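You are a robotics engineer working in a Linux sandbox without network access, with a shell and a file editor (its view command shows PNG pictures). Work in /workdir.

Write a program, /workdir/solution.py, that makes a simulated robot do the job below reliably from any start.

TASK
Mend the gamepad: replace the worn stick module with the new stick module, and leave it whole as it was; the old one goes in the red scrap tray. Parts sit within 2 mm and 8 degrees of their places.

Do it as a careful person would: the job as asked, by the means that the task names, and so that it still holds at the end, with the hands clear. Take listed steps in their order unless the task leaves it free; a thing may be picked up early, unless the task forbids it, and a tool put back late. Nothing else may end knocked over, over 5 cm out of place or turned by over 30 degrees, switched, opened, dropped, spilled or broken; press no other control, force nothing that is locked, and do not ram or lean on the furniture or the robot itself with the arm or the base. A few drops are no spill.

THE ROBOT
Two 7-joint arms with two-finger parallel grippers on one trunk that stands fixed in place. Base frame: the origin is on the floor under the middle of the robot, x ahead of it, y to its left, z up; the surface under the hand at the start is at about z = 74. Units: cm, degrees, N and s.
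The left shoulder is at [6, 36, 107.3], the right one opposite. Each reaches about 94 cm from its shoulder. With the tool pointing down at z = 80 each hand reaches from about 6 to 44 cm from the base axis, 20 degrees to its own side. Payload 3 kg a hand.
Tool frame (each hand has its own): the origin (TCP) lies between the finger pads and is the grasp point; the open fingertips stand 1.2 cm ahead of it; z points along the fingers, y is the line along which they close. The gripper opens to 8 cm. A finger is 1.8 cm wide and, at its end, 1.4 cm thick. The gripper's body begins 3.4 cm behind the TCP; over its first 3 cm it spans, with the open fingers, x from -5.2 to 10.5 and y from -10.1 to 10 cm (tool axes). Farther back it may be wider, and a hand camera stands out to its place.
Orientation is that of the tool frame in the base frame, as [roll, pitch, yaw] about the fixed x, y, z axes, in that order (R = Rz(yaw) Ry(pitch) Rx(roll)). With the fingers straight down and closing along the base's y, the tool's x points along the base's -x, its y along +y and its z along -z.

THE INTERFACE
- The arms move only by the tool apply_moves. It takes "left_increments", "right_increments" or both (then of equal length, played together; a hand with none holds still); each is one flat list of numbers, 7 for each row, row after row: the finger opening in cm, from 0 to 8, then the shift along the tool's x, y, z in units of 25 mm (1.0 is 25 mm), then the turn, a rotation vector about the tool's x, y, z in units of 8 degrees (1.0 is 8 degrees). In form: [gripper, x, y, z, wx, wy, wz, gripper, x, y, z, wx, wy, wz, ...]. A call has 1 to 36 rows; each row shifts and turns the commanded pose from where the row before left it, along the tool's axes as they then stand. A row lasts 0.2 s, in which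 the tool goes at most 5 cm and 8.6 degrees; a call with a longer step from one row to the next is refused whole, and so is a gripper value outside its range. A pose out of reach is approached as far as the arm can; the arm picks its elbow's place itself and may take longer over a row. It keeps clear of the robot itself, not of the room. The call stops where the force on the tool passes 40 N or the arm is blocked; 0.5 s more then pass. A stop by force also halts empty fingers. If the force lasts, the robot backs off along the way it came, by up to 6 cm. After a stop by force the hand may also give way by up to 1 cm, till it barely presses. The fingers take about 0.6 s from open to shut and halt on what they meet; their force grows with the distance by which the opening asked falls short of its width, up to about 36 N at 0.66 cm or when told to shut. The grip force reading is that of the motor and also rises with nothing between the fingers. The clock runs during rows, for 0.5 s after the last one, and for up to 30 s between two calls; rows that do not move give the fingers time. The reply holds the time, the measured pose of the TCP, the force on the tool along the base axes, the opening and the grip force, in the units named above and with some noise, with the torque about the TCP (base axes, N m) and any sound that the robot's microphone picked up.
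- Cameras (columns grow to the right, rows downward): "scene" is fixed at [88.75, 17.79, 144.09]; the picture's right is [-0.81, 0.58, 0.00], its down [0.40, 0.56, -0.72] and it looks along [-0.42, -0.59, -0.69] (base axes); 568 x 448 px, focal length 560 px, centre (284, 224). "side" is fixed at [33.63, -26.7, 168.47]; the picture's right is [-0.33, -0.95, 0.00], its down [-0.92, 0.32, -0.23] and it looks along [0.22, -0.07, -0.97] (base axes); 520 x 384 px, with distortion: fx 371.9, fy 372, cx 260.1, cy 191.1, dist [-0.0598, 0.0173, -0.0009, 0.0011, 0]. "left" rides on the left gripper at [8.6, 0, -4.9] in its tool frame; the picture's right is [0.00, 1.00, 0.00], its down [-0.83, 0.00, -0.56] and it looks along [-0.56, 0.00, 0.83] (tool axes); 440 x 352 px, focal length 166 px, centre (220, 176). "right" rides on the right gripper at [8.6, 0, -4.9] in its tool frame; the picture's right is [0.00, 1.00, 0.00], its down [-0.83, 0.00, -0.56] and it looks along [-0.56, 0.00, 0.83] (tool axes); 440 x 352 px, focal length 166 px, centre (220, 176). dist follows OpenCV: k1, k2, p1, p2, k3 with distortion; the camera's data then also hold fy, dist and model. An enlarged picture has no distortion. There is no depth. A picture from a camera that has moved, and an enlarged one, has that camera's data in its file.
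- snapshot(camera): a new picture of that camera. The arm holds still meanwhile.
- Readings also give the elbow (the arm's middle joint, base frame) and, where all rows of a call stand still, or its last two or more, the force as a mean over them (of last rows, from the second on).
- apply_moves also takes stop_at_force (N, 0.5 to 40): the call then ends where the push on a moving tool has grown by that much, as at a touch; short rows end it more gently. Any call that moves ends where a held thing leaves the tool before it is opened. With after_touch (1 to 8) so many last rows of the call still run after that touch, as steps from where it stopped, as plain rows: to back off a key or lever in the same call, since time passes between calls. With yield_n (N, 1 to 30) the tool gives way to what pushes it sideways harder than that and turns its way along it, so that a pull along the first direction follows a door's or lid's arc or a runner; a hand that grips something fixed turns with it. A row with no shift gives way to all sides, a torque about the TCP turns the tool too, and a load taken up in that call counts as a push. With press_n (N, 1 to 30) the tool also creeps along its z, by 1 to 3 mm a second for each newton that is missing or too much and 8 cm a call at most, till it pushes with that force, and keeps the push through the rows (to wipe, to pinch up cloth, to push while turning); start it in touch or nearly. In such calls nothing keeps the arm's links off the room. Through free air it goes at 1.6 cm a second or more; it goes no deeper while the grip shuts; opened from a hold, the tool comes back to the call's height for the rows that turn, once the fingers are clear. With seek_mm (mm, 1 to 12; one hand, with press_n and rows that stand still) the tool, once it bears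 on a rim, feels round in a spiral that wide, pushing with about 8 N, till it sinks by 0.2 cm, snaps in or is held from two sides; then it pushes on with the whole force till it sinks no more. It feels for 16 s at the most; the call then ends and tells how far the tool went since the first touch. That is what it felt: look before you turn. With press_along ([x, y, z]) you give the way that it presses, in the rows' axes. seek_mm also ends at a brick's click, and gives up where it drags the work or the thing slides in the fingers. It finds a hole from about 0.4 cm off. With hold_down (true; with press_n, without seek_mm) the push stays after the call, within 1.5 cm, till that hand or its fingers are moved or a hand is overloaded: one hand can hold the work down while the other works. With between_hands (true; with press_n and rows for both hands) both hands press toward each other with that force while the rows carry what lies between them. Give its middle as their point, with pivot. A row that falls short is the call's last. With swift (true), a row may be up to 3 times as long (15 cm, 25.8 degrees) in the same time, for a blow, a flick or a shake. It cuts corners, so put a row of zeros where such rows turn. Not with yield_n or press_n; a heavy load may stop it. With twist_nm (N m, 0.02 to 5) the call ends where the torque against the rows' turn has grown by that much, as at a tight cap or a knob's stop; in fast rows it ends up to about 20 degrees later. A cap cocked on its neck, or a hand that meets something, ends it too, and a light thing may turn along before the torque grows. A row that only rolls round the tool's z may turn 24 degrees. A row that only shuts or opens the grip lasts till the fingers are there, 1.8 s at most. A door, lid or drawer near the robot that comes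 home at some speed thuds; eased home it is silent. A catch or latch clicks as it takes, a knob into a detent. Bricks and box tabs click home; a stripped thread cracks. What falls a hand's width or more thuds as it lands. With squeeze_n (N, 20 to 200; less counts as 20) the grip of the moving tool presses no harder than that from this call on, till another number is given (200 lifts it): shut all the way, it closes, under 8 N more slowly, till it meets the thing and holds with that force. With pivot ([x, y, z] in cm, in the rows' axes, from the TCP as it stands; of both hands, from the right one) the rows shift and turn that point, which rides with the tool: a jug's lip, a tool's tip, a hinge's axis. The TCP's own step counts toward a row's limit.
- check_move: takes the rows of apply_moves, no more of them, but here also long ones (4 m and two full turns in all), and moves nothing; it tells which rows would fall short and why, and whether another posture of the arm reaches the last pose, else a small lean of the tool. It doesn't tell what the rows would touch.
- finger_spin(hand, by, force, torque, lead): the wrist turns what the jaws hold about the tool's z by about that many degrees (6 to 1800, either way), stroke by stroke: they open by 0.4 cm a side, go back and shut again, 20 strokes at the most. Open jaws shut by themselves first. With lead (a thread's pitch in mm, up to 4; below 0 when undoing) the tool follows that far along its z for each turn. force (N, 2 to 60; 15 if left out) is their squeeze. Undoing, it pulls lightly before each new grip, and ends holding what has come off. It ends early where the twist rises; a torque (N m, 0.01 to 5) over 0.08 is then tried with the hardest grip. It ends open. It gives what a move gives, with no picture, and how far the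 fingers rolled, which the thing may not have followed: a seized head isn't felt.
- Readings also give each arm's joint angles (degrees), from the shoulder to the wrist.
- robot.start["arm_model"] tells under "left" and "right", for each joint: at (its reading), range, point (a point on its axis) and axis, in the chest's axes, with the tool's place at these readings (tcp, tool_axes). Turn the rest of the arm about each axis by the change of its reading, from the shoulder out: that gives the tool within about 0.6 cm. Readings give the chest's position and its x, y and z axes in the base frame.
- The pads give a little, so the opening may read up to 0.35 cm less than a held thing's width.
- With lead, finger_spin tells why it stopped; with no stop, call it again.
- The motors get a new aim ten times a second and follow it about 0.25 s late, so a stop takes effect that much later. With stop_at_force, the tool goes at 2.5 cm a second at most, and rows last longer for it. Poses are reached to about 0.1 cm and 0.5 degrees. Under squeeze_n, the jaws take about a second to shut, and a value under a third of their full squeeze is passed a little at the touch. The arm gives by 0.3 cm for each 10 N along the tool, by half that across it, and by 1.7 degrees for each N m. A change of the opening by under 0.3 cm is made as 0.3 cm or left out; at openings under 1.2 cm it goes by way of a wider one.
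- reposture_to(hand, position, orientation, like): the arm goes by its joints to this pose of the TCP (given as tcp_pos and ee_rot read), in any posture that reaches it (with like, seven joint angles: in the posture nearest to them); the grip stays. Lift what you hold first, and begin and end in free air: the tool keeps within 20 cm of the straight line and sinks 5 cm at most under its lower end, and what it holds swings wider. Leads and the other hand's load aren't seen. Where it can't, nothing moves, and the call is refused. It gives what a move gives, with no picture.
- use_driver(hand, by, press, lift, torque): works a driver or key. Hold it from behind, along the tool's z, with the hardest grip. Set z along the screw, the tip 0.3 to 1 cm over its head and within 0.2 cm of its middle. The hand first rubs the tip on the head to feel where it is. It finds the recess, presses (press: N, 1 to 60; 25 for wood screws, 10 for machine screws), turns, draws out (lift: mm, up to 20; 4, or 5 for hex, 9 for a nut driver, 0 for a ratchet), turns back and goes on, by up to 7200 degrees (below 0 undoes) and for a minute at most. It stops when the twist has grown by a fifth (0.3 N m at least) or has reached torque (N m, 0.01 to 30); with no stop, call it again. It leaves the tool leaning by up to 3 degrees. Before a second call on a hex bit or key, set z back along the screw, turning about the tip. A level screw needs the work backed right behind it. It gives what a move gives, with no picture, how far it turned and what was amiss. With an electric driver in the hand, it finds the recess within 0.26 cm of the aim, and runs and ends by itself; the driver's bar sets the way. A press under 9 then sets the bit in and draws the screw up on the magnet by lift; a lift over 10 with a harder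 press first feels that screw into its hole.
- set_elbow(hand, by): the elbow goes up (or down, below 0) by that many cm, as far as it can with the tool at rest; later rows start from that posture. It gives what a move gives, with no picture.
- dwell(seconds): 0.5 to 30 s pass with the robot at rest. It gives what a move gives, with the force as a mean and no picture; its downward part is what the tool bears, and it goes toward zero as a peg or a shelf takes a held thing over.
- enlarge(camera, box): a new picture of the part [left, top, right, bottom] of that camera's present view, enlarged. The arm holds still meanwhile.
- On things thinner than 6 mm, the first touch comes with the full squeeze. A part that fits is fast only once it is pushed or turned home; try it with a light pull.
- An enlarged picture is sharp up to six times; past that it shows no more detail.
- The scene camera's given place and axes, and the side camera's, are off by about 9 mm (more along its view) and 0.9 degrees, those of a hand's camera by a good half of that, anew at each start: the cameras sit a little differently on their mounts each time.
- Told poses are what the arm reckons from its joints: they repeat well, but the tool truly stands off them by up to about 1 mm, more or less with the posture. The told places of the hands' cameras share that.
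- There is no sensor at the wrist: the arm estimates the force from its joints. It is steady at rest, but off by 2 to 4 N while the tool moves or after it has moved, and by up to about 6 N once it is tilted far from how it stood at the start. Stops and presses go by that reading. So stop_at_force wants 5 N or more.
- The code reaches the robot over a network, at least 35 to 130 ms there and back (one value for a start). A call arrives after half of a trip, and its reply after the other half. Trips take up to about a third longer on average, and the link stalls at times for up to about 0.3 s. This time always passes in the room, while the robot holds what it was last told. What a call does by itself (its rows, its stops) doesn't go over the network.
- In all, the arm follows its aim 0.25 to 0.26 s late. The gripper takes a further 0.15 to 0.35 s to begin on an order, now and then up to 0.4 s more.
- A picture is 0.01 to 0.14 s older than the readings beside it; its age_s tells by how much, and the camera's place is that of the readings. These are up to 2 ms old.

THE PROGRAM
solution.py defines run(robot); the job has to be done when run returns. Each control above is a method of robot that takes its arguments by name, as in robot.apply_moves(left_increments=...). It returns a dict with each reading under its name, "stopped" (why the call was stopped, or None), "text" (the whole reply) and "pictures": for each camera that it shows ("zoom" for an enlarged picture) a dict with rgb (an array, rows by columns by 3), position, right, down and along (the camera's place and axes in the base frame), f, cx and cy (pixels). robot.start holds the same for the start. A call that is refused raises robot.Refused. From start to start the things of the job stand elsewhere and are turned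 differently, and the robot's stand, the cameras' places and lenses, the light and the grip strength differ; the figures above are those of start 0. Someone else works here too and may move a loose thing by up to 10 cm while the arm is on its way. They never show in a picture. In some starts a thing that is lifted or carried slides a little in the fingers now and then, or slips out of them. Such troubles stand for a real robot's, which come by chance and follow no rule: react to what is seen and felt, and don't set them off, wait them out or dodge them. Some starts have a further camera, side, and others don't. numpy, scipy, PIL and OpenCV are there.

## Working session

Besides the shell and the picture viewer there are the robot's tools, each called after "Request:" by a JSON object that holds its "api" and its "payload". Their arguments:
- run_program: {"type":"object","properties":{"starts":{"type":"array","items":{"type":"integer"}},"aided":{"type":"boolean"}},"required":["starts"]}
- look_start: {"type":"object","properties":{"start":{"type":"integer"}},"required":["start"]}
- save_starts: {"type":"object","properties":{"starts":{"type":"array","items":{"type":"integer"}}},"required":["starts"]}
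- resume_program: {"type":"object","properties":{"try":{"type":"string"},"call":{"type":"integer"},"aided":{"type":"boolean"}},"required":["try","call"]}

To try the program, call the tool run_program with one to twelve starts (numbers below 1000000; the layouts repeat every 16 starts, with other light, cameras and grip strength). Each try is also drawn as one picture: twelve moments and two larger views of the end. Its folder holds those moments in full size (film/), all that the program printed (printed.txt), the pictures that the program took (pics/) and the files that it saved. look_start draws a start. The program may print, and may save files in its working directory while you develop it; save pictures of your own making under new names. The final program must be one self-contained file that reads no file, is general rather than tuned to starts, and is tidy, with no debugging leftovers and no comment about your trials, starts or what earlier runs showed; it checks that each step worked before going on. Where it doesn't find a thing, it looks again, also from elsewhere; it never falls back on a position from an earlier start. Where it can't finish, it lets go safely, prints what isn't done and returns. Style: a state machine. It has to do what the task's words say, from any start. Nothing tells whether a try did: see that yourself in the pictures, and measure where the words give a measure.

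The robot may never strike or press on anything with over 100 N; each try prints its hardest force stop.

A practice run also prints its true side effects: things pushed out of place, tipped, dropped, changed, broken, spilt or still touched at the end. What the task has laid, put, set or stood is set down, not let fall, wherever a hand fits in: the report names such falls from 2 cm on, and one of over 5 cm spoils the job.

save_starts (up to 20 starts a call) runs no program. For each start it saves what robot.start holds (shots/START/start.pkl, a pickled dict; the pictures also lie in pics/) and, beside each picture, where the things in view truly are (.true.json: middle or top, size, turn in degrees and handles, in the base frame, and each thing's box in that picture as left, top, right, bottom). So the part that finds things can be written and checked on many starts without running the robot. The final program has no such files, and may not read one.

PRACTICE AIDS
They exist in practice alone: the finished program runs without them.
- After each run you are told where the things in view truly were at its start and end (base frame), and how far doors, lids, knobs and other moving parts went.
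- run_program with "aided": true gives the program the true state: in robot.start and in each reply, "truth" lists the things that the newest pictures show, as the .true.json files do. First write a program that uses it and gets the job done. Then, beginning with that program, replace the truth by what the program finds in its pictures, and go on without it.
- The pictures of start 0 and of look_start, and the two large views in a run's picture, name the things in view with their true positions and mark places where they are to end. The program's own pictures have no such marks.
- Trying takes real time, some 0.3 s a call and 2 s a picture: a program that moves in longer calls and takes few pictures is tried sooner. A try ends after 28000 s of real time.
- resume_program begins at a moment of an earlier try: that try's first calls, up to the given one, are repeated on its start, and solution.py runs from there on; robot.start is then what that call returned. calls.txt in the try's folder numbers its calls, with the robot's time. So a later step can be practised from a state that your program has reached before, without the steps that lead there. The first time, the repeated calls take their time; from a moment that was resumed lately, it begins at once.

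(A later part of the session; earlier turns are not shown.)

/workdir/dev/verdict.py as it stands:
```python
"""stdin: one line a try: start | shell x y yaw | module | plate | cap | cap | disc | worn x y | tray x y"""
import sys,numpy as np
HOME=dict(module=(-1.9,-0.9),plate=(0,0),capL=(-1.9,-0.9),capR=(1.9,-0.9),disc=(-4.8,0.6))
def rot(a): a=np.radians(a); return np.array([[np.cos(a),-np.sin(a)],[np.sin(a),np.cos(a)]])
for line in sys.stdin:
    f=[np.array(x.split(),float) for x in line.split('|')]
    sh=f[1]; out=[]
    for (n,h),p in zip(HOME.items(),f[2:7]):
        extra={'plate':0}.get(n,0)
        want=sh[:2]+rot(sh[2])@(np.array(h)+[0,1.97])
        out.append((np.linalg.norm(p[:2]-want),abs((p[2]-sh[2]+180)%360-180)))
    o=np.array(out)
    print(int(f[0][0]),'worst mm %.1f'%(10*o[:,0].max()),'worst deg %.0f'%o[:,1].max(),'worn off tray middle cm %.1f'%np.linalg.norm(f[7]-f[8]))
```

Request:
{"api": "run_program", "payload": {"starts": [424,425,426,427,428,429,430,431,432,433,434,435]}}

```text
start 424: the program ran to its end; ended at 876 s after 642 calls; force stops 0; side effects: none; picture: runs/149_start424/film.png
truly, at the start (base frame, cm): gamepad shell middle [60.9, -33.0, 75.9], turned -85.0 degrees; stick module middle [66.6, -17.9, 76.0], turned -88.0 degrees; faceplate middle [62.9, -32.8, 76.8], turned -85.0 degrees; thumb cap middle [61.8, -31.0, 78.1], turned -85.0 degrees; thumb cap middle [62.1, -34.8, 78.1], turned -85.0 degrees; direction disc middle [63.1, -28.0, 77.7], turned -85.0 degrees; red scrap tray top [60.0, -9.5, 74.4], turned 90.0 degrees; red scrap tray middle [60.0, -9.5, 75.0], turned -90.0 degrees; blue plug middle [62.4, 2.6, 74.6], turned -90.0 degrees; blue plug middle [62.4, 7.4, 74.6], turned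 -90.0 degrees; blue lead middle [51.2, 5.0, 74.3]; pink parts holder middle [66.6, -17.9, 74.5], turned -88.0 degrees; orange plug middle [62.4, 13.6, 74.5], turned -90.0 degrees; orange lead middle [51.2, 16.0, 74.3]; orange plug middle [62.4, 18.4, 74.5], turned -90.0 degrees; green plug middle [62.7, 24.6, 74.6], turned -90.0 degrees
truly, at the end (base frame, cm): gamepad shell middle [60.9, -33.2, 75.9], turned -86.0 degrees; stick module middle [61.9, -31.2, 76.8], turned -86.0 degrees; faceplate middle [62.9, -33.0, 76.8], turned -86.0 degrees; thumb cap middle [61.9, -31.2, 78.1], turned -86.0 degrees; thumb cap middle [62.1, -35.0, 78.1], turned -86.0 degrees; direction disc middle [63.2, -28.2, 77.7], turned -97.0 degrees; worn stick module middle [60.1, -9.4, 75.8], turned -116.0 degrees; red scrap tray top [60.0, -9.5, 74.4], turned 90.0 degrees; gamepad leaflet middle [87.2, -30.0, 87.3], turned -87.0 degrees; pink parts holder middle [66.6, -17.9, 74.5], turned -88.0 degrees; red scrap tray middle [60.0, -9.5, 75.0], turned -90.0 degrees; green lead middle [51.2, 27.0, 74.3]; lens brush middle [52.0, 49.0, 78.4], turned -90.0 degrees; orange lead middle [51.2, 16.0, 74.3]; blue plug middle [62.4, 2.6, 74.6], turned -90.0 degrees
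take_up: the direction disc has been moved

start 425: the program ran to its end; ended at 1018 s after 734 calls; force stops 0; side effects: none; picture: runs/149_start425/film.png
truly, at the start (base frame, cm): gamepad shell middle [53.7, -44.4, 75.9], turned -80.0 degrees; stick module middle [63.0, -28.7, 76.0], turned -98.0 degrees; faceplate middle [55.6, -44.0, 76.8], turned -80.0 degrees; thumb cap middle [54.4, -42.3, 78.1], turned -80.0 degrees; thumb cap middle [55.1, -46.0, 78.1], turned -80.0 degrees; direction disc middle [55.4, -39.2, 77.7], turned -80.0 degrees; red scrap tray top [48.2, -21.3, 74.4], turned -87.0 degrees; blue lead middle [36.2, -5.0, 74.3]; blue plug middle [47.5, -7.4, 74.6], turned -90.0 degrees; blue plug middle [47.4, -2.6, 74.6], turned -90.0 degrees; orange plug middle [47.4, 3.6, 74.5], turned -90.0 degrees; orange lead middle [36.2, 6.0, 74.3]; orange plug middle [47.4, 8.4, 74.5], turned -90.0 degrees; red scrap tray middle [48.2, -21.3, 75.0], turned 93.0 degrees; green plug middle [47.7, 14.6, 74.6], turned -90.0 degrees; green lead middle [36.2, 17.0, 74.3]
truly, at the end (base frame, cm): gamepad shell middle [53.6, -44.3, 75.9], turned -81.0 degrees; stick module middle [54.4, -42.3, 76.8], turned -81.0 degrees; faceplate middle [55.6, -44.0, 76.8], turned -81.0 degrees; thumb cap middle [54.4, -42.3, 78.1], turned -81.0 degrees; thumb cap middle [55.0, -46.0, 78.1], turned -81.0 degrees; direction disc middle [55.4, -39.2, 77.7], turned -82.0 degrees; worn stick module middle [48.1, -21.2, 75.8], turned -123.0 degrees; red scrap tray top [48.2, -21.3, 74.4], turned -87.0 degrees; gamepad leaflet middle [79.5, -37.0, 87.3], turned -91.0 degrees; pink parts holder middle [63.0, -28.7, 74.5], turned -98.0 degrees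; lens brush middle [37.0, 39.0, 78.4], turned -90.0 degrees; small spray bottle middle [44.0, 39.5, 79.3], turned -90.0 degrees; red scrap tray middle [48.2, -21.3, 75.0], turned 93.0 degrees; green lead middle [36.2, 17.0, 74.3]; green plug middle [47.7, 19.4, 74.6], turned -90.0 degrees; green plug middle [47.7, 14.6, 74.6], turned -90.0 degrees

start 426: the program ran to its end; ended at 834 s after 628 calls; force stops 0; side effects: none; picture: runs/149_start426/film.png
truly, at the start (base frame, cm): gamepad shell middle [69.0, -42.3, 75.9], turned -21.0 degrees; stick module middle [78.5, -17.3, 76.0], turned -90.0 degrees; faceplate middle [69.7, -40.5, 76.8], turned -21.0 degrees; thumb cap middle [67.6, -40.6, 78.1], turned -21.0 degrees; thumb cap middle [71.2, -42.0, 78.1], turned -21.0 degrees; direction disc middle [65.4, -38.2, 77.7], turned -21.0 degrees; red scrap tray top [65.0, -14.5, 74.4], turned 90.0 degrees; blue lead middle [56.2, 0.0, 74.3]; orange lead middle [56.2, 11.0, 74.3]; blue plug middle [67.4, -2.4, 74.6], turned -90.0 degrees; blue plug middle [67.4, 2.4, 74.6], turned -90.0 degrees; orange plug middle [67.4, 8.6, 74.5], turned -90.0 degrees; red scrap tray middle [65.0, -14.5, 75.0], turned -90.0 degrees; orange plug middle [67.4, 13.4, 74.5], turned -90.0 degrees; green lead middle [56.2, 22.0, 74.3]; green plug middle [67.7, 19.6, 74.6], turned -90.0 degrees
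truly, at the end (base frame, cm): gamepad shell middle [68.9, -42.7, 75.9], turned -21.0 degrees; stick module middle [67.5, -41.0, 76.8], turned -20.0 degrees; faceplate middle [69.6, -40.8, 76.8], turned -21.0 degrees; thumb cap middle [67.5, -41.0, 78.1], turned -21.0 degrees; thumb cap middle [71.0, -42.4, 78.1], turned -21.0 degrees; direction disc middle [65.3, -38.6, 77.7], turned -21.0 degrees; worn stick module middle [65.1, -14.4, 75.8], turned -123.0 degrees; red scrap tray top [65.0, -14.5, 74.4], turned 90.0 degrees; pink parts holder middle [78.5, -17.3, 74.5], turned -90.0 degrees; gamepad leaflet middle [101.8, -33.1, 87.3], turned -85.0 degrees; red scrap tray middle [65.0, -14.5, 75.0], turned -90.0 degrees; lens brush middle [57.0, 44.0, 78.4], turned -90.0 degrees; green lead middle [56.2, 22.0, 74.3]

start 427: the program ran to its end; ended at 1300 s after 968 calls; force stops 0; side effects: none; picture: runs/149_start427/film.png
truly, at the start (base frame, cm): gamepad shell middle [62.6, -32.9, 75.9], turned -39.0 degrees; stick module middle [65.4, -15.4, 76.0], turned -74.0 degrees; faceplate middle [63.9, -31.4, 76.8], turned -39.0 degrees; thumb cap middle [61.9, -30.8, 78.1], turned -39.0 degrees; thumb cap middle [64.8, -33.3, 78.1], turned -39.0 degrees; direction disc middle [60.6, -27.8, 77.7], turned -39.0 degrees; red scrap tray top [53.2, -14.4, 74.4], turned 83.0 degrees; blue plug middle [57.4, 2.6, 74.6], turned -90.0 degrees; blue plug middle [57.4, 7.4, 74.6], turned -90.0 degrees; blue lead middle [46.2, 5.0, 74.3]; orange plug middle [57.4, 13.6, 74.5], turned -90.0 degrees; red scrap tray middle [53.2, -14.4, 75.0], turned -97.0 degrees; orange lead middle [46.2, 16.0, 74.3]; orange plug middle [57.4, 18.4, 74.5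], turned -90.0 degrees; pink parts holder middle [65.4, -15.4, 74.5], turned -74.0 degrees; green plug middle [57.7, 24.6, 74.6], turned -90.0 degrees
truly, at the end (base frame, cm): gamepad shell middle [62.1, -33.1, 75.9], turned -40.0 degrees; stick module middle [61.3, -31.0, 76.8], turned -40.0 degrees; faceplate middle [63.3, -31.5, 76.8], turned -40.0 degrees; thumb cap middle [61.3, -31.0, 78.1], turned -52.0 degrees; thumb cap middle [64.2, -33.5, 78.1], turned -26.0 degrees; direction disc middle [60.1, -28.0, 77.7], turned -40.0 degrees; worn stick module middle [53.1, -14.5, 75.8], turned -94.0 degrees; red scrap tray top [53.2, -14.4, 74.4], turned 83.0 degrees; pink parts holder middle [65.4, -15.4, 74.5], turned -74.0 degrees; red scrap tray middle [53.2, -14.4, 75.0], turned -97.0 degrees; gamepad leaflet middle [90.0, -23.4, 87.3], turned -96.0 degrees; green lead middle [46.2, 27.0, 74.3]; lens brush middle [47.0, 49.0, 78.4], turned -90.0 degrees; orange lead middle [46.2, 16.0, 74.3]; small spray bottle middle [54.0, 49.5, 79.3], turned -90.0 degrees; green plug middle [57.7, 29.4, 74.6], turned -90.0 degrees
fit: the left cap has shifted in the fingers
fit: the right cap has shifted in the fingers
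fit: the right cap has slipped

start 428: the program ran to its end; ended at 861 s after 664 calls; force stops 0; side effects: none; picture: runs/149_start428/film.png
truly, at the start (base frame, cm): gamepad shell middle [59.3, -24.1, 75.9], turned -97.0 degrees; stick module middle [48.1, -5.4, 76.0], turned -119.0 degrees; faceplate middle [61.3, -24.3, 76.8], turned -97.0 degrees; thumb cap middle [60.6, -22.3, 78.1], turned -97.0 degrees; thumb cap middle [60.2, -26.1, 78.1], turned -97.0 degrees; direction disc middle [62.4, -19.6, 77.7], turned -97.0 degrees; red scrap tray top [42.9, -28.2, 74.4], turned -121.0 degrees; pink parts holder middle [48.1, -5.4, 74.5], turned -119.0 degrees; blue plug middle [47.4, 2.6, 74.6], turned -90.0 degrees; blue plug middle [47.4, 7.4, 74.6], turned -90.0 degrees; orange plug middle [47.4, 13.6, 74.5], turned -90.0 degrees; blue lead middle [36.2, 5.0, 74.3]; red scrap tray middle [42.9, -28.2, 75.0], turned 59.0 degrees; orange plug middle [47.4, 18.4, 74.5], turned -90.0 degrees; wiring chart middle [79.4, 21.5, 92.8], turned -90.0 degrees; orange lead middle [36.2, 16.0, 74.3]
truly, at the end (base frame, cm): gamepad shell middle [59.0, -24.2, 75.9], turned -97.0 degrees; stick module middle [60.3, -22.4, 76.8], turned -96.0 degrees; faceplate middle [61.0, -24.4, 76.8], turned -97.0 degrees; thumb cap middle [60.3, -22.4, 78.1], turned -97.0 degrees; thumb cap middle [59.9, -26.2, 78.1], turned -97.0 degrees; direction disc middle [62.2, -19.7, 77.7], turned -98.0 degrees; worn stick module middle [42.7, -28.3, 75.8], turned -93.0 degrees; red scrap tray top [42.9, -28.2, 74.4], turned -121.0 degrees; gamepad leaflet middle [80.2, -29.0, 87.3], turned -91.0 degrees; red scrap tray middle [42.9, -28.2, 75.0],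 turned 59.0 degrees; pink parts holder middle [48.1, -5.4, 74.5], turned -119.0 degrees; green lead middle [36.2, 27.0, 74.3]; orange lead middle [36.2, 16.0, 74.3]; green plug middle [47.7, 29.4, 74.6], turned -90.0 degrees; green plug middle [47.7, 24.6, 74.6], turned -90.0 degrees; small spray bottle middle [44.0, 49.5, 79.3], turned -90.0 degrees

start 429: the program ran to its end; ended at 853 s after 653 calls; force stops 0; side effects: none; picture: runs/149_start429/film.png
truly, at the start (base frame, cm): gamepad shell middle [42.2, -33.7, 75.9], turned -98.0 degrees; stick module middle [44.3, -15.0, 76.0], turned -115.0 degrees; faceplate middle [44.2, -34.0, 76.8], turned -98.0 degrees; thumb cap middle [43.6, -32.0, 78.1], turned -98.0 degrees; thumb cap middle [43.1, -35.8, 78.1], turned -98.0 degrees; direction disc middle [45.4, -29.3, 77.7], turned -98.0 degrees; red scrap tray top [57.4, -23.0, 74.4], turned 83.0 degrees; red scrap tray middle [57.4, -23.0, 75.0], turned -97.0 degrees; pink parts holder middle [44.3, -15.0, 74.5], turned -115.0 degrees; blue plug middle [47.4, 2.6, 74.6], turned -90.0 degrees; gamepad leaflet middle [77.9, -26.6, 87.3], turned -94.0 degrees; blue plug middle [47.4, 7.4, 74.6], turned -90.0 degrees; orange plug middle [47.4, 13.6, 74.5], turned -90.0 degrees; blue lead middle [36.2, 5.0, 74.3]; orange plug middle [47.4, 18.4, 74.5], turned -90.0 degrees; wiring chart middle [79.4, 21.5, 92.8], turned -90.0 degrees
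truly, at the end (base frame, cm): gamepad shell middle [42.1, -33.5, 75.9], turned -98.0 degrees; stick module middle [43.5, -31.8, 76.8], turned -98.0 degrees; faceplate middle [44.1, -33.8, 76.8], turned -99.0 degrees; thumb cap middle [43.5, -31.8, 78.1], turned -99.0 degrees; thumb cap middle [42.9, -35.6, 78.1], turned -98.0 degrees; direction disc middle [45.4, -29.1, 77.7], turned -99.0 degrees; worn stick module middle [57.5, -22.9, 75.8], turned -129.0 degrees; red scrap tray top [57.4, -23.0, 74.4], turned 83.0 degrees; red scrap tray middle [57.4, -23.0, 75.0], turned -97.0 degrees; pink parts holder middle [44.3, -15.0, 74.5], turned -115.0 degrees; green lead middle [36.2, 27.0, 74.3]; lens brush middle [37.0, 49.0, 78.4], turned -90.0 degrees; orange lead middle [36.2, 16.0, 74.3]; green plug middle [47.7, 29.4, 74.6], turned -90.0 degrees; green plug middle [47.7, 24.6, 74.6], turned -90.0 degrees; small spray bottle middle [44.0, 49.5, 79.3], turned -90.0 degrees
park: the faceplate has slipped

start 430: the program ran to its end; ended at 1004 s after 713 calls; force stops 0; side effects: none; picture: runs/149_start430/film.png
truly, at the start (base frame, cm): gamepad shell middle [72.4, -28.4, 75.9], turned -89.0 degrees; stick module middle [63.0, -12.0, 76.0], turned -93.0 degrees; faceplate middle [74.4, -28.4, 76.8], turned -89.0 degrees; thumb cap middle [73.4, -26.5, 78.1], turned -89.0 degrees; thumb cap middle [73.5, -30.3, 78.1], turned -89.0 degrees; direction disc middle [74.9, -23.6, 77.7], turned -89.0 degrees; red scrap tray top [56.4, -23.2, 74.4], turned 159.0 degrees; blue plug middle [57.4, 2.4, 74.6], turned -90.0 degrees; orange plug middle [57.4, 8.6, 74.5], turned -90.0 degrees; blue plug middle [57.4, -2.4, 74.6], turned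 -90.0 degrees; wiring chart middle [89.4, 16.5, 92.8], turned -90.0 degrees; orange plug middle [57.4, 13.4, 74.5], turned -90.0 degrees; pink parts holder middle [63.0, -12.0, 74.5], turned -93.0 degrees; green plug middle [57.7, 19.6, 74.6], turned -90.0 degrees; red scrap tray middle [56.4, -23.2, 75.0], turned -21.0 degrees; blue lead middle [46.2, 0.0, 74.3]
truly, at the end (base frame, cm): gamepad shell middle [72.2, -28.4, 75.9], turned -89.0 degrees; stick module middle [73.2, -26.5, 76.8], turned -88.0 degrees; faceplate middle [74.2, -28.4, 76.8], turned -89.0 degrees; thumb cap middle [73.2, -26.5, 78.1], turned -89.0 degrees; thumb cap middle [73.3, -30.3, 78.1], turned -89.0 degrees; direction disc middle [74.7, -23.6, 77.7], turned -89.0 degrees; worn stick module middle [56.3, -23.3, 75.8], turned -91.0 degrees; red scrap tray top [56.4, -23.2, 74.4], turned 159.0 degrees; gamepad leaflet middle [92.3, -31.9, 87.3], turned -88.0 degrees; red scrap tray middle [56.4, -23.2, 75.0], turned -21.0 degrees; pink parts holder middle [62.9, -12.0, 74.5], turned -93.0 degrees; green lead middle [46.2, 22.0, 74.3]; blue plug middle [57.4, -2.4, 74.6], turned -90.0 degrees; small spray bottle middle [54.0, 44.5, 79.3], turned -90.0 degrees; orange lead middle [46.2, 11.0, 74.3]; green plug middle [57.7, 24.4, 74.6], turned -90.0 degrees

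start 431: the program ran to its end; ended at 979 s after 726 calls; force stops 0; side effects: none; picture: runs/149_start431/film.png
truly, at the start (base frame, cm): gamepad shell middle [51.7, -30.5, 75.9], turned -117.0 degrees; stick module middle [57.0, -14.7, 76.0], turned -91.0 degrees; faceplate middle [53.4, -31.4, 76.8], turned -117.0 degrees; thumb cap middle [53.5, -29.3, 78.1], turned -117.0 degrees; thumb cap middle [51.8, -32.7, 78.1], turned -117.0 degrees; direction disc middle [56.2, -27.5, 77.7], turned -117.0 degrees; red scrap tray top [45.0, -9.5, 74.4], turned 90.0 degrees; red scrap tray middle [45.0, -9.5, 75.0], turned -90.0 degrees; blue plug middle [47.4, 2.6, 74.6], turned -90.0 degrees; pink parts holder middle [57.0, -14.7, 74.5], turned -91.0 degrees; blue plug middle [47.4, 7.4, 74.6], turned -90.0 degrees; blue lead middle [36.2, 5.0, 74.3]; orange plug middle [47.4, 13.6, 74.5], turned -90.0 degrees; orange plug middle [47.4, 18.4, 74.5], turned -90.0 degrees; orange lead middle [36.2, 16.0, 74.3]
truly, at the end (base frame, cm): gamepad shell middle [52.1, -30.7, 75.9], turned -118.0 degrees; stick module middle [53.9, -29.6, 76.8], turned -118.0 degrees; faceplate middle [53.8, -31.7, 76.8], turned -118.0 degrees; thumb cap middle [53.9, -29.6, 78.1], turned -118.0 degrees; thumb cap middle [52.2, -32.9, 78.1], turned -118.0 degrees; direction disc middle [56.6, -27.7, 77.7], turned -118.0 degrees; worn stick module middle [45.0, -9.4, 75.8], turned -125.0 degrees; red scrap tray top [45.0, -9.5, 74.4], turned 90.0 degrees; pink parts holder middle [57.0, -14.7, 74.5], turned -91.0 degrees; gamepad leaflet middle [81.3, -29.8, 87.3], turned -93.0 degrees; green lead middle [36.2, 27.0, 74.3]; red scrap tray middle [45.0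, -9.5, 75.0], turned -90.0 degrees; lens brush middle [37.0, 49.0, 78.4], turned -90.0 degrees; orange lead middle [36.2, 16.0, 74.3]; green plug middle [47.7, 29.4, 74.6], turned -90.0 degrees; green plug middle [47.7, 24.6, 74.6], turned -90.0 degrees
return_pad: something lies under the gamepad

start 432: the program ran to its end; ended at 1012 s after 748 calls; force stops 0; side effects: none; picture: runs/149_start432/film.png
truly, at the start (base frame, cm): gamepad shell middle [48.5, -26.6, 75.9], turned -104.0 degrees; stick module middle [60.9, -18.2, 76.0], turned -112.0 degrees; faceplate middle [50.5, -27.1, 76.8], turned -104.0 degrees; thumb cap middle [50.0, -25.0, 78.1], turned -104.0 degrees; thumb cap middle [49.1, -28.7, 78.1], turned -104.0 degrees; direction disc middle [52.2, -22.6, 77.7], turned -104.0 degrees; red scrap tray top [65.8, -31.8, 74.4], turned 56.0 degrees; blue plug middle [52.4, -2.4, 74.6], turned -90.0 degrees; blue plug middle [52.4, 2.4, 74.6], turned -90.0 degrees; blue lead middle [41.2, 0.0, 74.3]; orange plug middle [52.4, 8.6, 74.5], turned -90.0 degrees; orange lead middle [41.2, 11.0, 74.3]; orange plug middle [52.4, 13.4, 74.5], turned -90.0 degrees; pink parts holder middle [60.9, -18.2, 74.5], turned -112.0 degrees; green plug middle [52.7, 19.6, 74.6], turned -90.0 degrees; green lead middle [41.2, 22.0, 74.3]
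truly, at the end (base frame, cm): gamepad shell middle [48.5, -26.9, 75.9], turned -104.0 degrees; stick module middle [50.0, -25.3, 76.8], turned -104.0 degrees; faceplate middle [50.4, -27.4, 76.8], turned -104.0 degrees; thumb cap middle [50.0, -25.3, 78.1], turned -104.0 degrees; thumb cap middle [49.1, -29.0, 78.1], turned -104.0 degrees; direction disc middle [52.2, -22.9, 77.7], turned -104.0 degrees; worn stick module middle [66.0, -31.7, 75.8], turned -152.0 degrees; red scrap tray top [65.8, -31.8, 74.4], turned 56.0 degrees; pink parts holder middle [60.9, -18.2, 74.5], turned -112.0 degrees; red scrap tray middle [65.8, -31.8, 75.0], turned -124.0 degrees; lens brush middle [42.0, 44.0, 78.4], turned -90.0 degrees; blue plug middle [52.4, -2.4, 74.6], turned -90.0 degrees; green lead middle [41.2, 22.0, 74.3]; gamepad leaflet middle [84.5, -32.0, 87.3], turned -94.0 degrees; small spray bottle middle [49.0, 44.5, 79.3], turned -90.0 degrees; blue lead middle [41.2, 0.0, 74.3]
take_off: the faceplate has slipped

start 433: the program ran to its end; ended at 867 s after 614 calls; force stops 0; side effects: none; picture: runs/149_start433/film.png
truly, at the start (base frame, cm): gamepad shell middle [57.9, -29.5, 75.9], turned -93.0 degrees; stick module middle [74.2, -14.2, 76.0], turned -85.0 degrees; faceplate middle [59.9, -29.6, 76.8], turned -93.0 degrees; thumb cap middle [59.1, -27.7, 78.1], turned -93.0 degrees; thumb cap middle [58.9, -31.4, 78.1], turned -93.0 degrees; direction disc middle [60.8, -24.8, 77.7], turned -93.0 degrees; red scrap tray top [55.0, -9.5, 74.4], turned 90.0 degrees; blue lead middle [46.2, 5.0, 74.3]; blue plug middle [57.4, 2.6, 74.6], turned -90.0 degrees; blue plug middle [57.4, 7.4, 74.6], turned -90.0 degrees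; red scrap tray middle [55.0, -9.5, 75.0], turned -90.0 degrees; orange plug middle [57.4, 13.6, 74.5], turned -90.0 degrees; orange lead middle [46.2, 16.0, 74.3]; orange plug middle [57.4, 18.4, 74.5], turned -90.0 degrees; green plug middle [57.7, 24.6, 74.6], turned -90.0 degrees; green lead middle [46.2, 27.0, 74.3]
truly, at the end (base frame, cm): gamepad shell middle [58.1, -29.3, 75.9], turned -93.0 degrees; stick module middle [59.3, -27.4, 76.8], turned -93.0 degrees; faceplate middle [60.1, -29.4, 76.8], turned -94.0 degrees; thumb cap middle [59.3, -27.4, 78.1], turned -93.0 degrees; thumb cap middle [59.1, -31.2, 78.1], turned -93.0 degrees; direction disc middle [61.0, -24.6, 77.7], turned -94.0 degrees; worn stick module middle [54.9, -9.4, 75.8], turned -123.0 degrees; red scrap tray top [55.0, -9.5, 74.4], turned 90.0 degrees; red scrap tray middle [55.0, -9.5, 75.0], turned -90.0 degrees; pink parts holder middle [74.2, -14.2, 74.5], turned -85.0 degrees; gamepad leaflet middle [90.8, -28.9, 87.3], turned -98.0 degrees; green lead middle [46.2, 27.0, 74.3]; lens brush middle [47.0, 49.0, 78.4], turned -90.0 degrees; orange lead middle [46.2, 16.0, 74.3]; blue plug middle [57.4, 2.6, 74.6], turned -90.0 degrees; small spray bottle middle [54.0, 49.5, 79.3], turned -90.0 degrees

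start 434: the program ran to its end; ended at 820 s after 645 calls; force stops 0; side effects: none; picture: runs/149_start434/film.png
truly, at the start (base frame, cm): gamepad shell middle [60.4, -31.9, 75.9], turned -108.0 degrees; stick module middle [64.2, -17.3, 76.0], turned -109.0 degrees; faceplate middle [62.3, -32.5, 76.8], turned -108.0 degrees; thumb cap middle [62.1, -30.4, 78.1], turned -108.0 degrees; thumb cap middle [60.8, -34.0, 78.1], turned -108.0 degrees; direction disc middle [64.4, -28.1, 77.7], turned -108.0 degrees; red scrap tray top [52.0, -13.0, 74.4], turned 16.0 degrees; blue plug middle [52.4, 2.6, 74.6], turned -90.0 degrees; blue plug middle [52.4, 7.4, 74.6], turned -90.0 degrees; red scrap tray middle [52.0, -13.0, 75.0], turned -164.0 degrees; blue lead middle [41.2, 5.0, 74.3]; orange plug middle [52.4, 13.6, 74.5], turned -90.0 degrees; pink parts holder middle [64.2, -17.3, 74.5], turned -109.0 degrees; orange plug middle [52.4, 18.4, 74.5], turned -90.0 degrees; orange lead middle [41.2, 16.0, 74.3]; green plug middle [52.7, 24.6, 74.6], turned -90.0 degrees
truly, at the end (base frame, cm): gamepad shell middle [60.6, -31.7, 75.9], turned -109.0 degrees; stick module middle [62.3, -30.3, 76.8], turned -109.0 degrees; faceplate middle [62.5, -32.4, 76.8], turned -110.0 degrees; thumb cap middle [62.3, -30.3, 78.1], turned -109.0 degrees; thumb cap middle [61.0, -33.8, 78.1], turned -109.0 degrees; direction disc middle [64.6, -28.0, 77.7], turned -100.0 degrees; worn stick module middle [52.1, -12.8, 75.8], turned -109.0 degrees; red scrap tray top [52.0, -13.0, 74.4], turned 16.0 degrees; pink parts holder middle [64.2, -17.3, 74.5], turned -109.0 degrees; gamepad leaflet middle [86.9, -27.4, 87.3], turned -94.0 degrees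; red scrap tray middle [52.0, -13.0, 75.0], turned -164.0 degrees; green lead middle [41.2, 27.0, 74.3]; lens brush middle [42.0, 49.0, 78.4], turned -90.0 degrees; orange lead middle [41.2, 16.0, 74.3]; green plug middle [52.7, 29.4, 74.6], turned -90.0 degrees; small spray bottle middle [49.0, 49.5, 79.3], turned -90.0 degrees
take_up: the direction disc has been moved

start 435: the program ran to its end; ended at 962 s after 692 calls; force stops 0; side effects: none; picture: runs/149_start435/film.png
truly, at the start (base frame, cm): gamepad shell middle [67.4, -40.4, 75.9], turned -100.0 degrees; stick module middle [71.1, -18.0, 76.0], turned -96.0 degrees; faceplate middle [69.4, -40.7, 76.8], turned -100.0 degrees; thumb cap middle [68.8, -38.7, 78.1], turned -100.0 degrees; thumb cap middle [68.2, -42.4, 78.1], turned -100.0 degrees; direction disc middle [70.8, -36.1, 77.7], turned -100.0 degrees; red scrap tray top [59.5, -19.1, 74.4], turned -149.0 degrees; blue lead middle [51.2, 0.0, 74.3]; red scrap tray middle [59.5, -19.1, 75.0], turned 31.0 degrees; blue plug middle [62.4, -2.4, 74.6], turned -90.0 degrees; blue plug middle [62.4, 2.4, 74.6], turned -90.0 degrees; orange lead middle [51.2, 11.0, 74.3]; orange plug middle [62.4, 8.6, 74.5], turned -90.0 degrees; pink parts holder middle [71.1, -18.0, 74.5], turned -96.0 degrees; orange plug middle [62.4, 13.4, 74.5], turned -90.0 degrees; green lead middle [51.2, 22.0, 74.3]
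truly, at the end (base frame, cm): gamepad shell middle [67.4, -40.6, 75.9], turned -100.0 degrees; stick module middle [68.8, -38.9, 76.8], turned -100.0 degrees; faceplate middle [69.3, -40.9, 76.8], turned -101.0 degrees; thumb cap middle [68.8, -38.9, 78.1], turned -100.0 degrees; thumb cap middle [68.1, -42.6, 78.1], turned -101.0 degrees; direction disc middle [70.8, -36.3, 77.7], turned -101.0 degrees; worn stick module middle [59.5, -18.9, 75.8], turned -100.0 degrees; red scrap tray top [59.5, -19.1, 74.4], turned -149.0 degrees; gamepad leaflet middle [87.5, -35.8, 87.3], turned -91.0 degrees; red scrap tray middle [59.5, -19.1, 75.0], turned 31.0 degrees; pink parts holder middle [71.1, -18.0, 74.5], turned -96.0 degrees; green lead middle [51.2, 22.0, 74.3]; small spray bottle middle [59.0, 44.5, 79.3], turned -90.0 degrees; orange lead middle [51.2, 11.0, 74.3]
```

```bash
cd /workdir; python dev/verdict.py <<'EOF'
424|60.9 -33.2 -86|61.9 -31.2 -86|62.9 -33.0 -86|61.9 -31.2 -86|62.1 -35.0 -86|63.2 -28.2 -97|60.1 -9.4|60.0 -9.5
425|53.6 -44.3 -81|54.4 -42.3 -81|55.6 -44.0 -81|54.4 -42.3 -81|55.0 -46.0 -81|55.4 -39.2 -82|48.1 -21.2|48.2 -21.3
426|68.9 -42.7 -21|67.5 -41.0 -20|69.6 -40.8 -21|67.5 -41.0 -21|71.0 -42.4 -21|65.3 -38.6 -21|65.1 -14.4|65.0 -14.5
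427|62.1 -33.1 -40|61.3 -31.0 -40|63.3 -31.5 -40|61.3 -31.0 -52|64.2 -33.5 -26|60.1 -28.0 -40|53.1 -14.5|53.2 -14.4
428|59.0 -24.2 -97|60.3 -22.4 -96|61.0 -24.4 -97|60.3 -22.4 -97|59.9 -26.2 -97|62.2 -19.7 -98|42.7 -28.3|42.9 -28.2
429|42.1 -33.5 -98|43.5 -31.8 -98|44.1 -33.8 -99|43.5 -31.8 -99|42.9 -35.6 -98|45.4 -29.1 -99|57.5 -22.9|57.4 -23.0
430|72.2 -28.4 -89|73.2 -26.5 -88|74.2 -28.4 -89|73.2 -26.5 -89|73.3 -30.3 -89|74.7 -23.6 -89|56.3 -23.3|56.4 -23.2
431|52.1 -30.7 -118|53.9 -29.6 -118|53.8 -31.7 -118|53.9 -29.6 -118|52.2 -32.9 -118|56.6 -27.7 -118|45.0 -9.4|45.0 -9.5
432|48.5 -26.9 -104|50.0 -25.3 -104|50.4 -27.4 -104|50.0 -25.3 -104|49.1 -29.0 -104|52.2 -22.9 -104|66.0 -31.7|65.8 -31.8
433|58.1 -29.3 -93|59.3 -27.4 -93|60.1 -29.4 -94|59.3 -27.4 -93|59.1 -31.2 -93|61.0 -24.6 -94|54.9 -9.4|55.0 -9.5
434|60.6 -31.7 -109|62.3 -30.3 -109|62.5 -32.4 -110|62.3 -30.3 -109|61.0 -33.8 -109|64.6 -28.0 -100|52.1 -12.8|52.0 -13.0
435|67.4 -40.6 -100|68.8 -38.9 -100|69.3 -40.9 -101|68.8 -38.9 -100|68.1 -42.6 -101|70.8 -36.3 -101|59.5 -18.9|59.5 -19.1
EOF
cmp solution.py dev/final_v6.py && echo same
```

```text
424 worst mm 0.8 worst deg 11 worn off tray middle cm 0.1
425 worst mm 0.6 worst deg 1 worn off tray middle cm 0.1
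426 worst mm 0.6 worst deg 1 worn off tray middle cm 0.1
427 worst mm 1.1 worst deg 14 worn off tray middle cm 0.1
428 worst mm 0.8 worst deg 1 worn off tray middle cm 0.2
429 worst mm 0.9 worst deg 1 worn off tray middle cm 0.1
430 worst mm 0.5 worst deg 1 worn off tray middle cm 0.1
431 worst mm 0.8 worst deg 0 worn off tray middle cm 0.1
432 worst mm 0.6 worst deg 0 worn off tray middle cm 0.2
433 worst mm 0.9 worst deg 1 worn off tray middle cm 0.1
434 worst mm 0.8 worst deg 9 worn off tray middle cm 0.2
435 worst mm 0.6 worst deg 1 worn off tray middle cm 0.2
same
```

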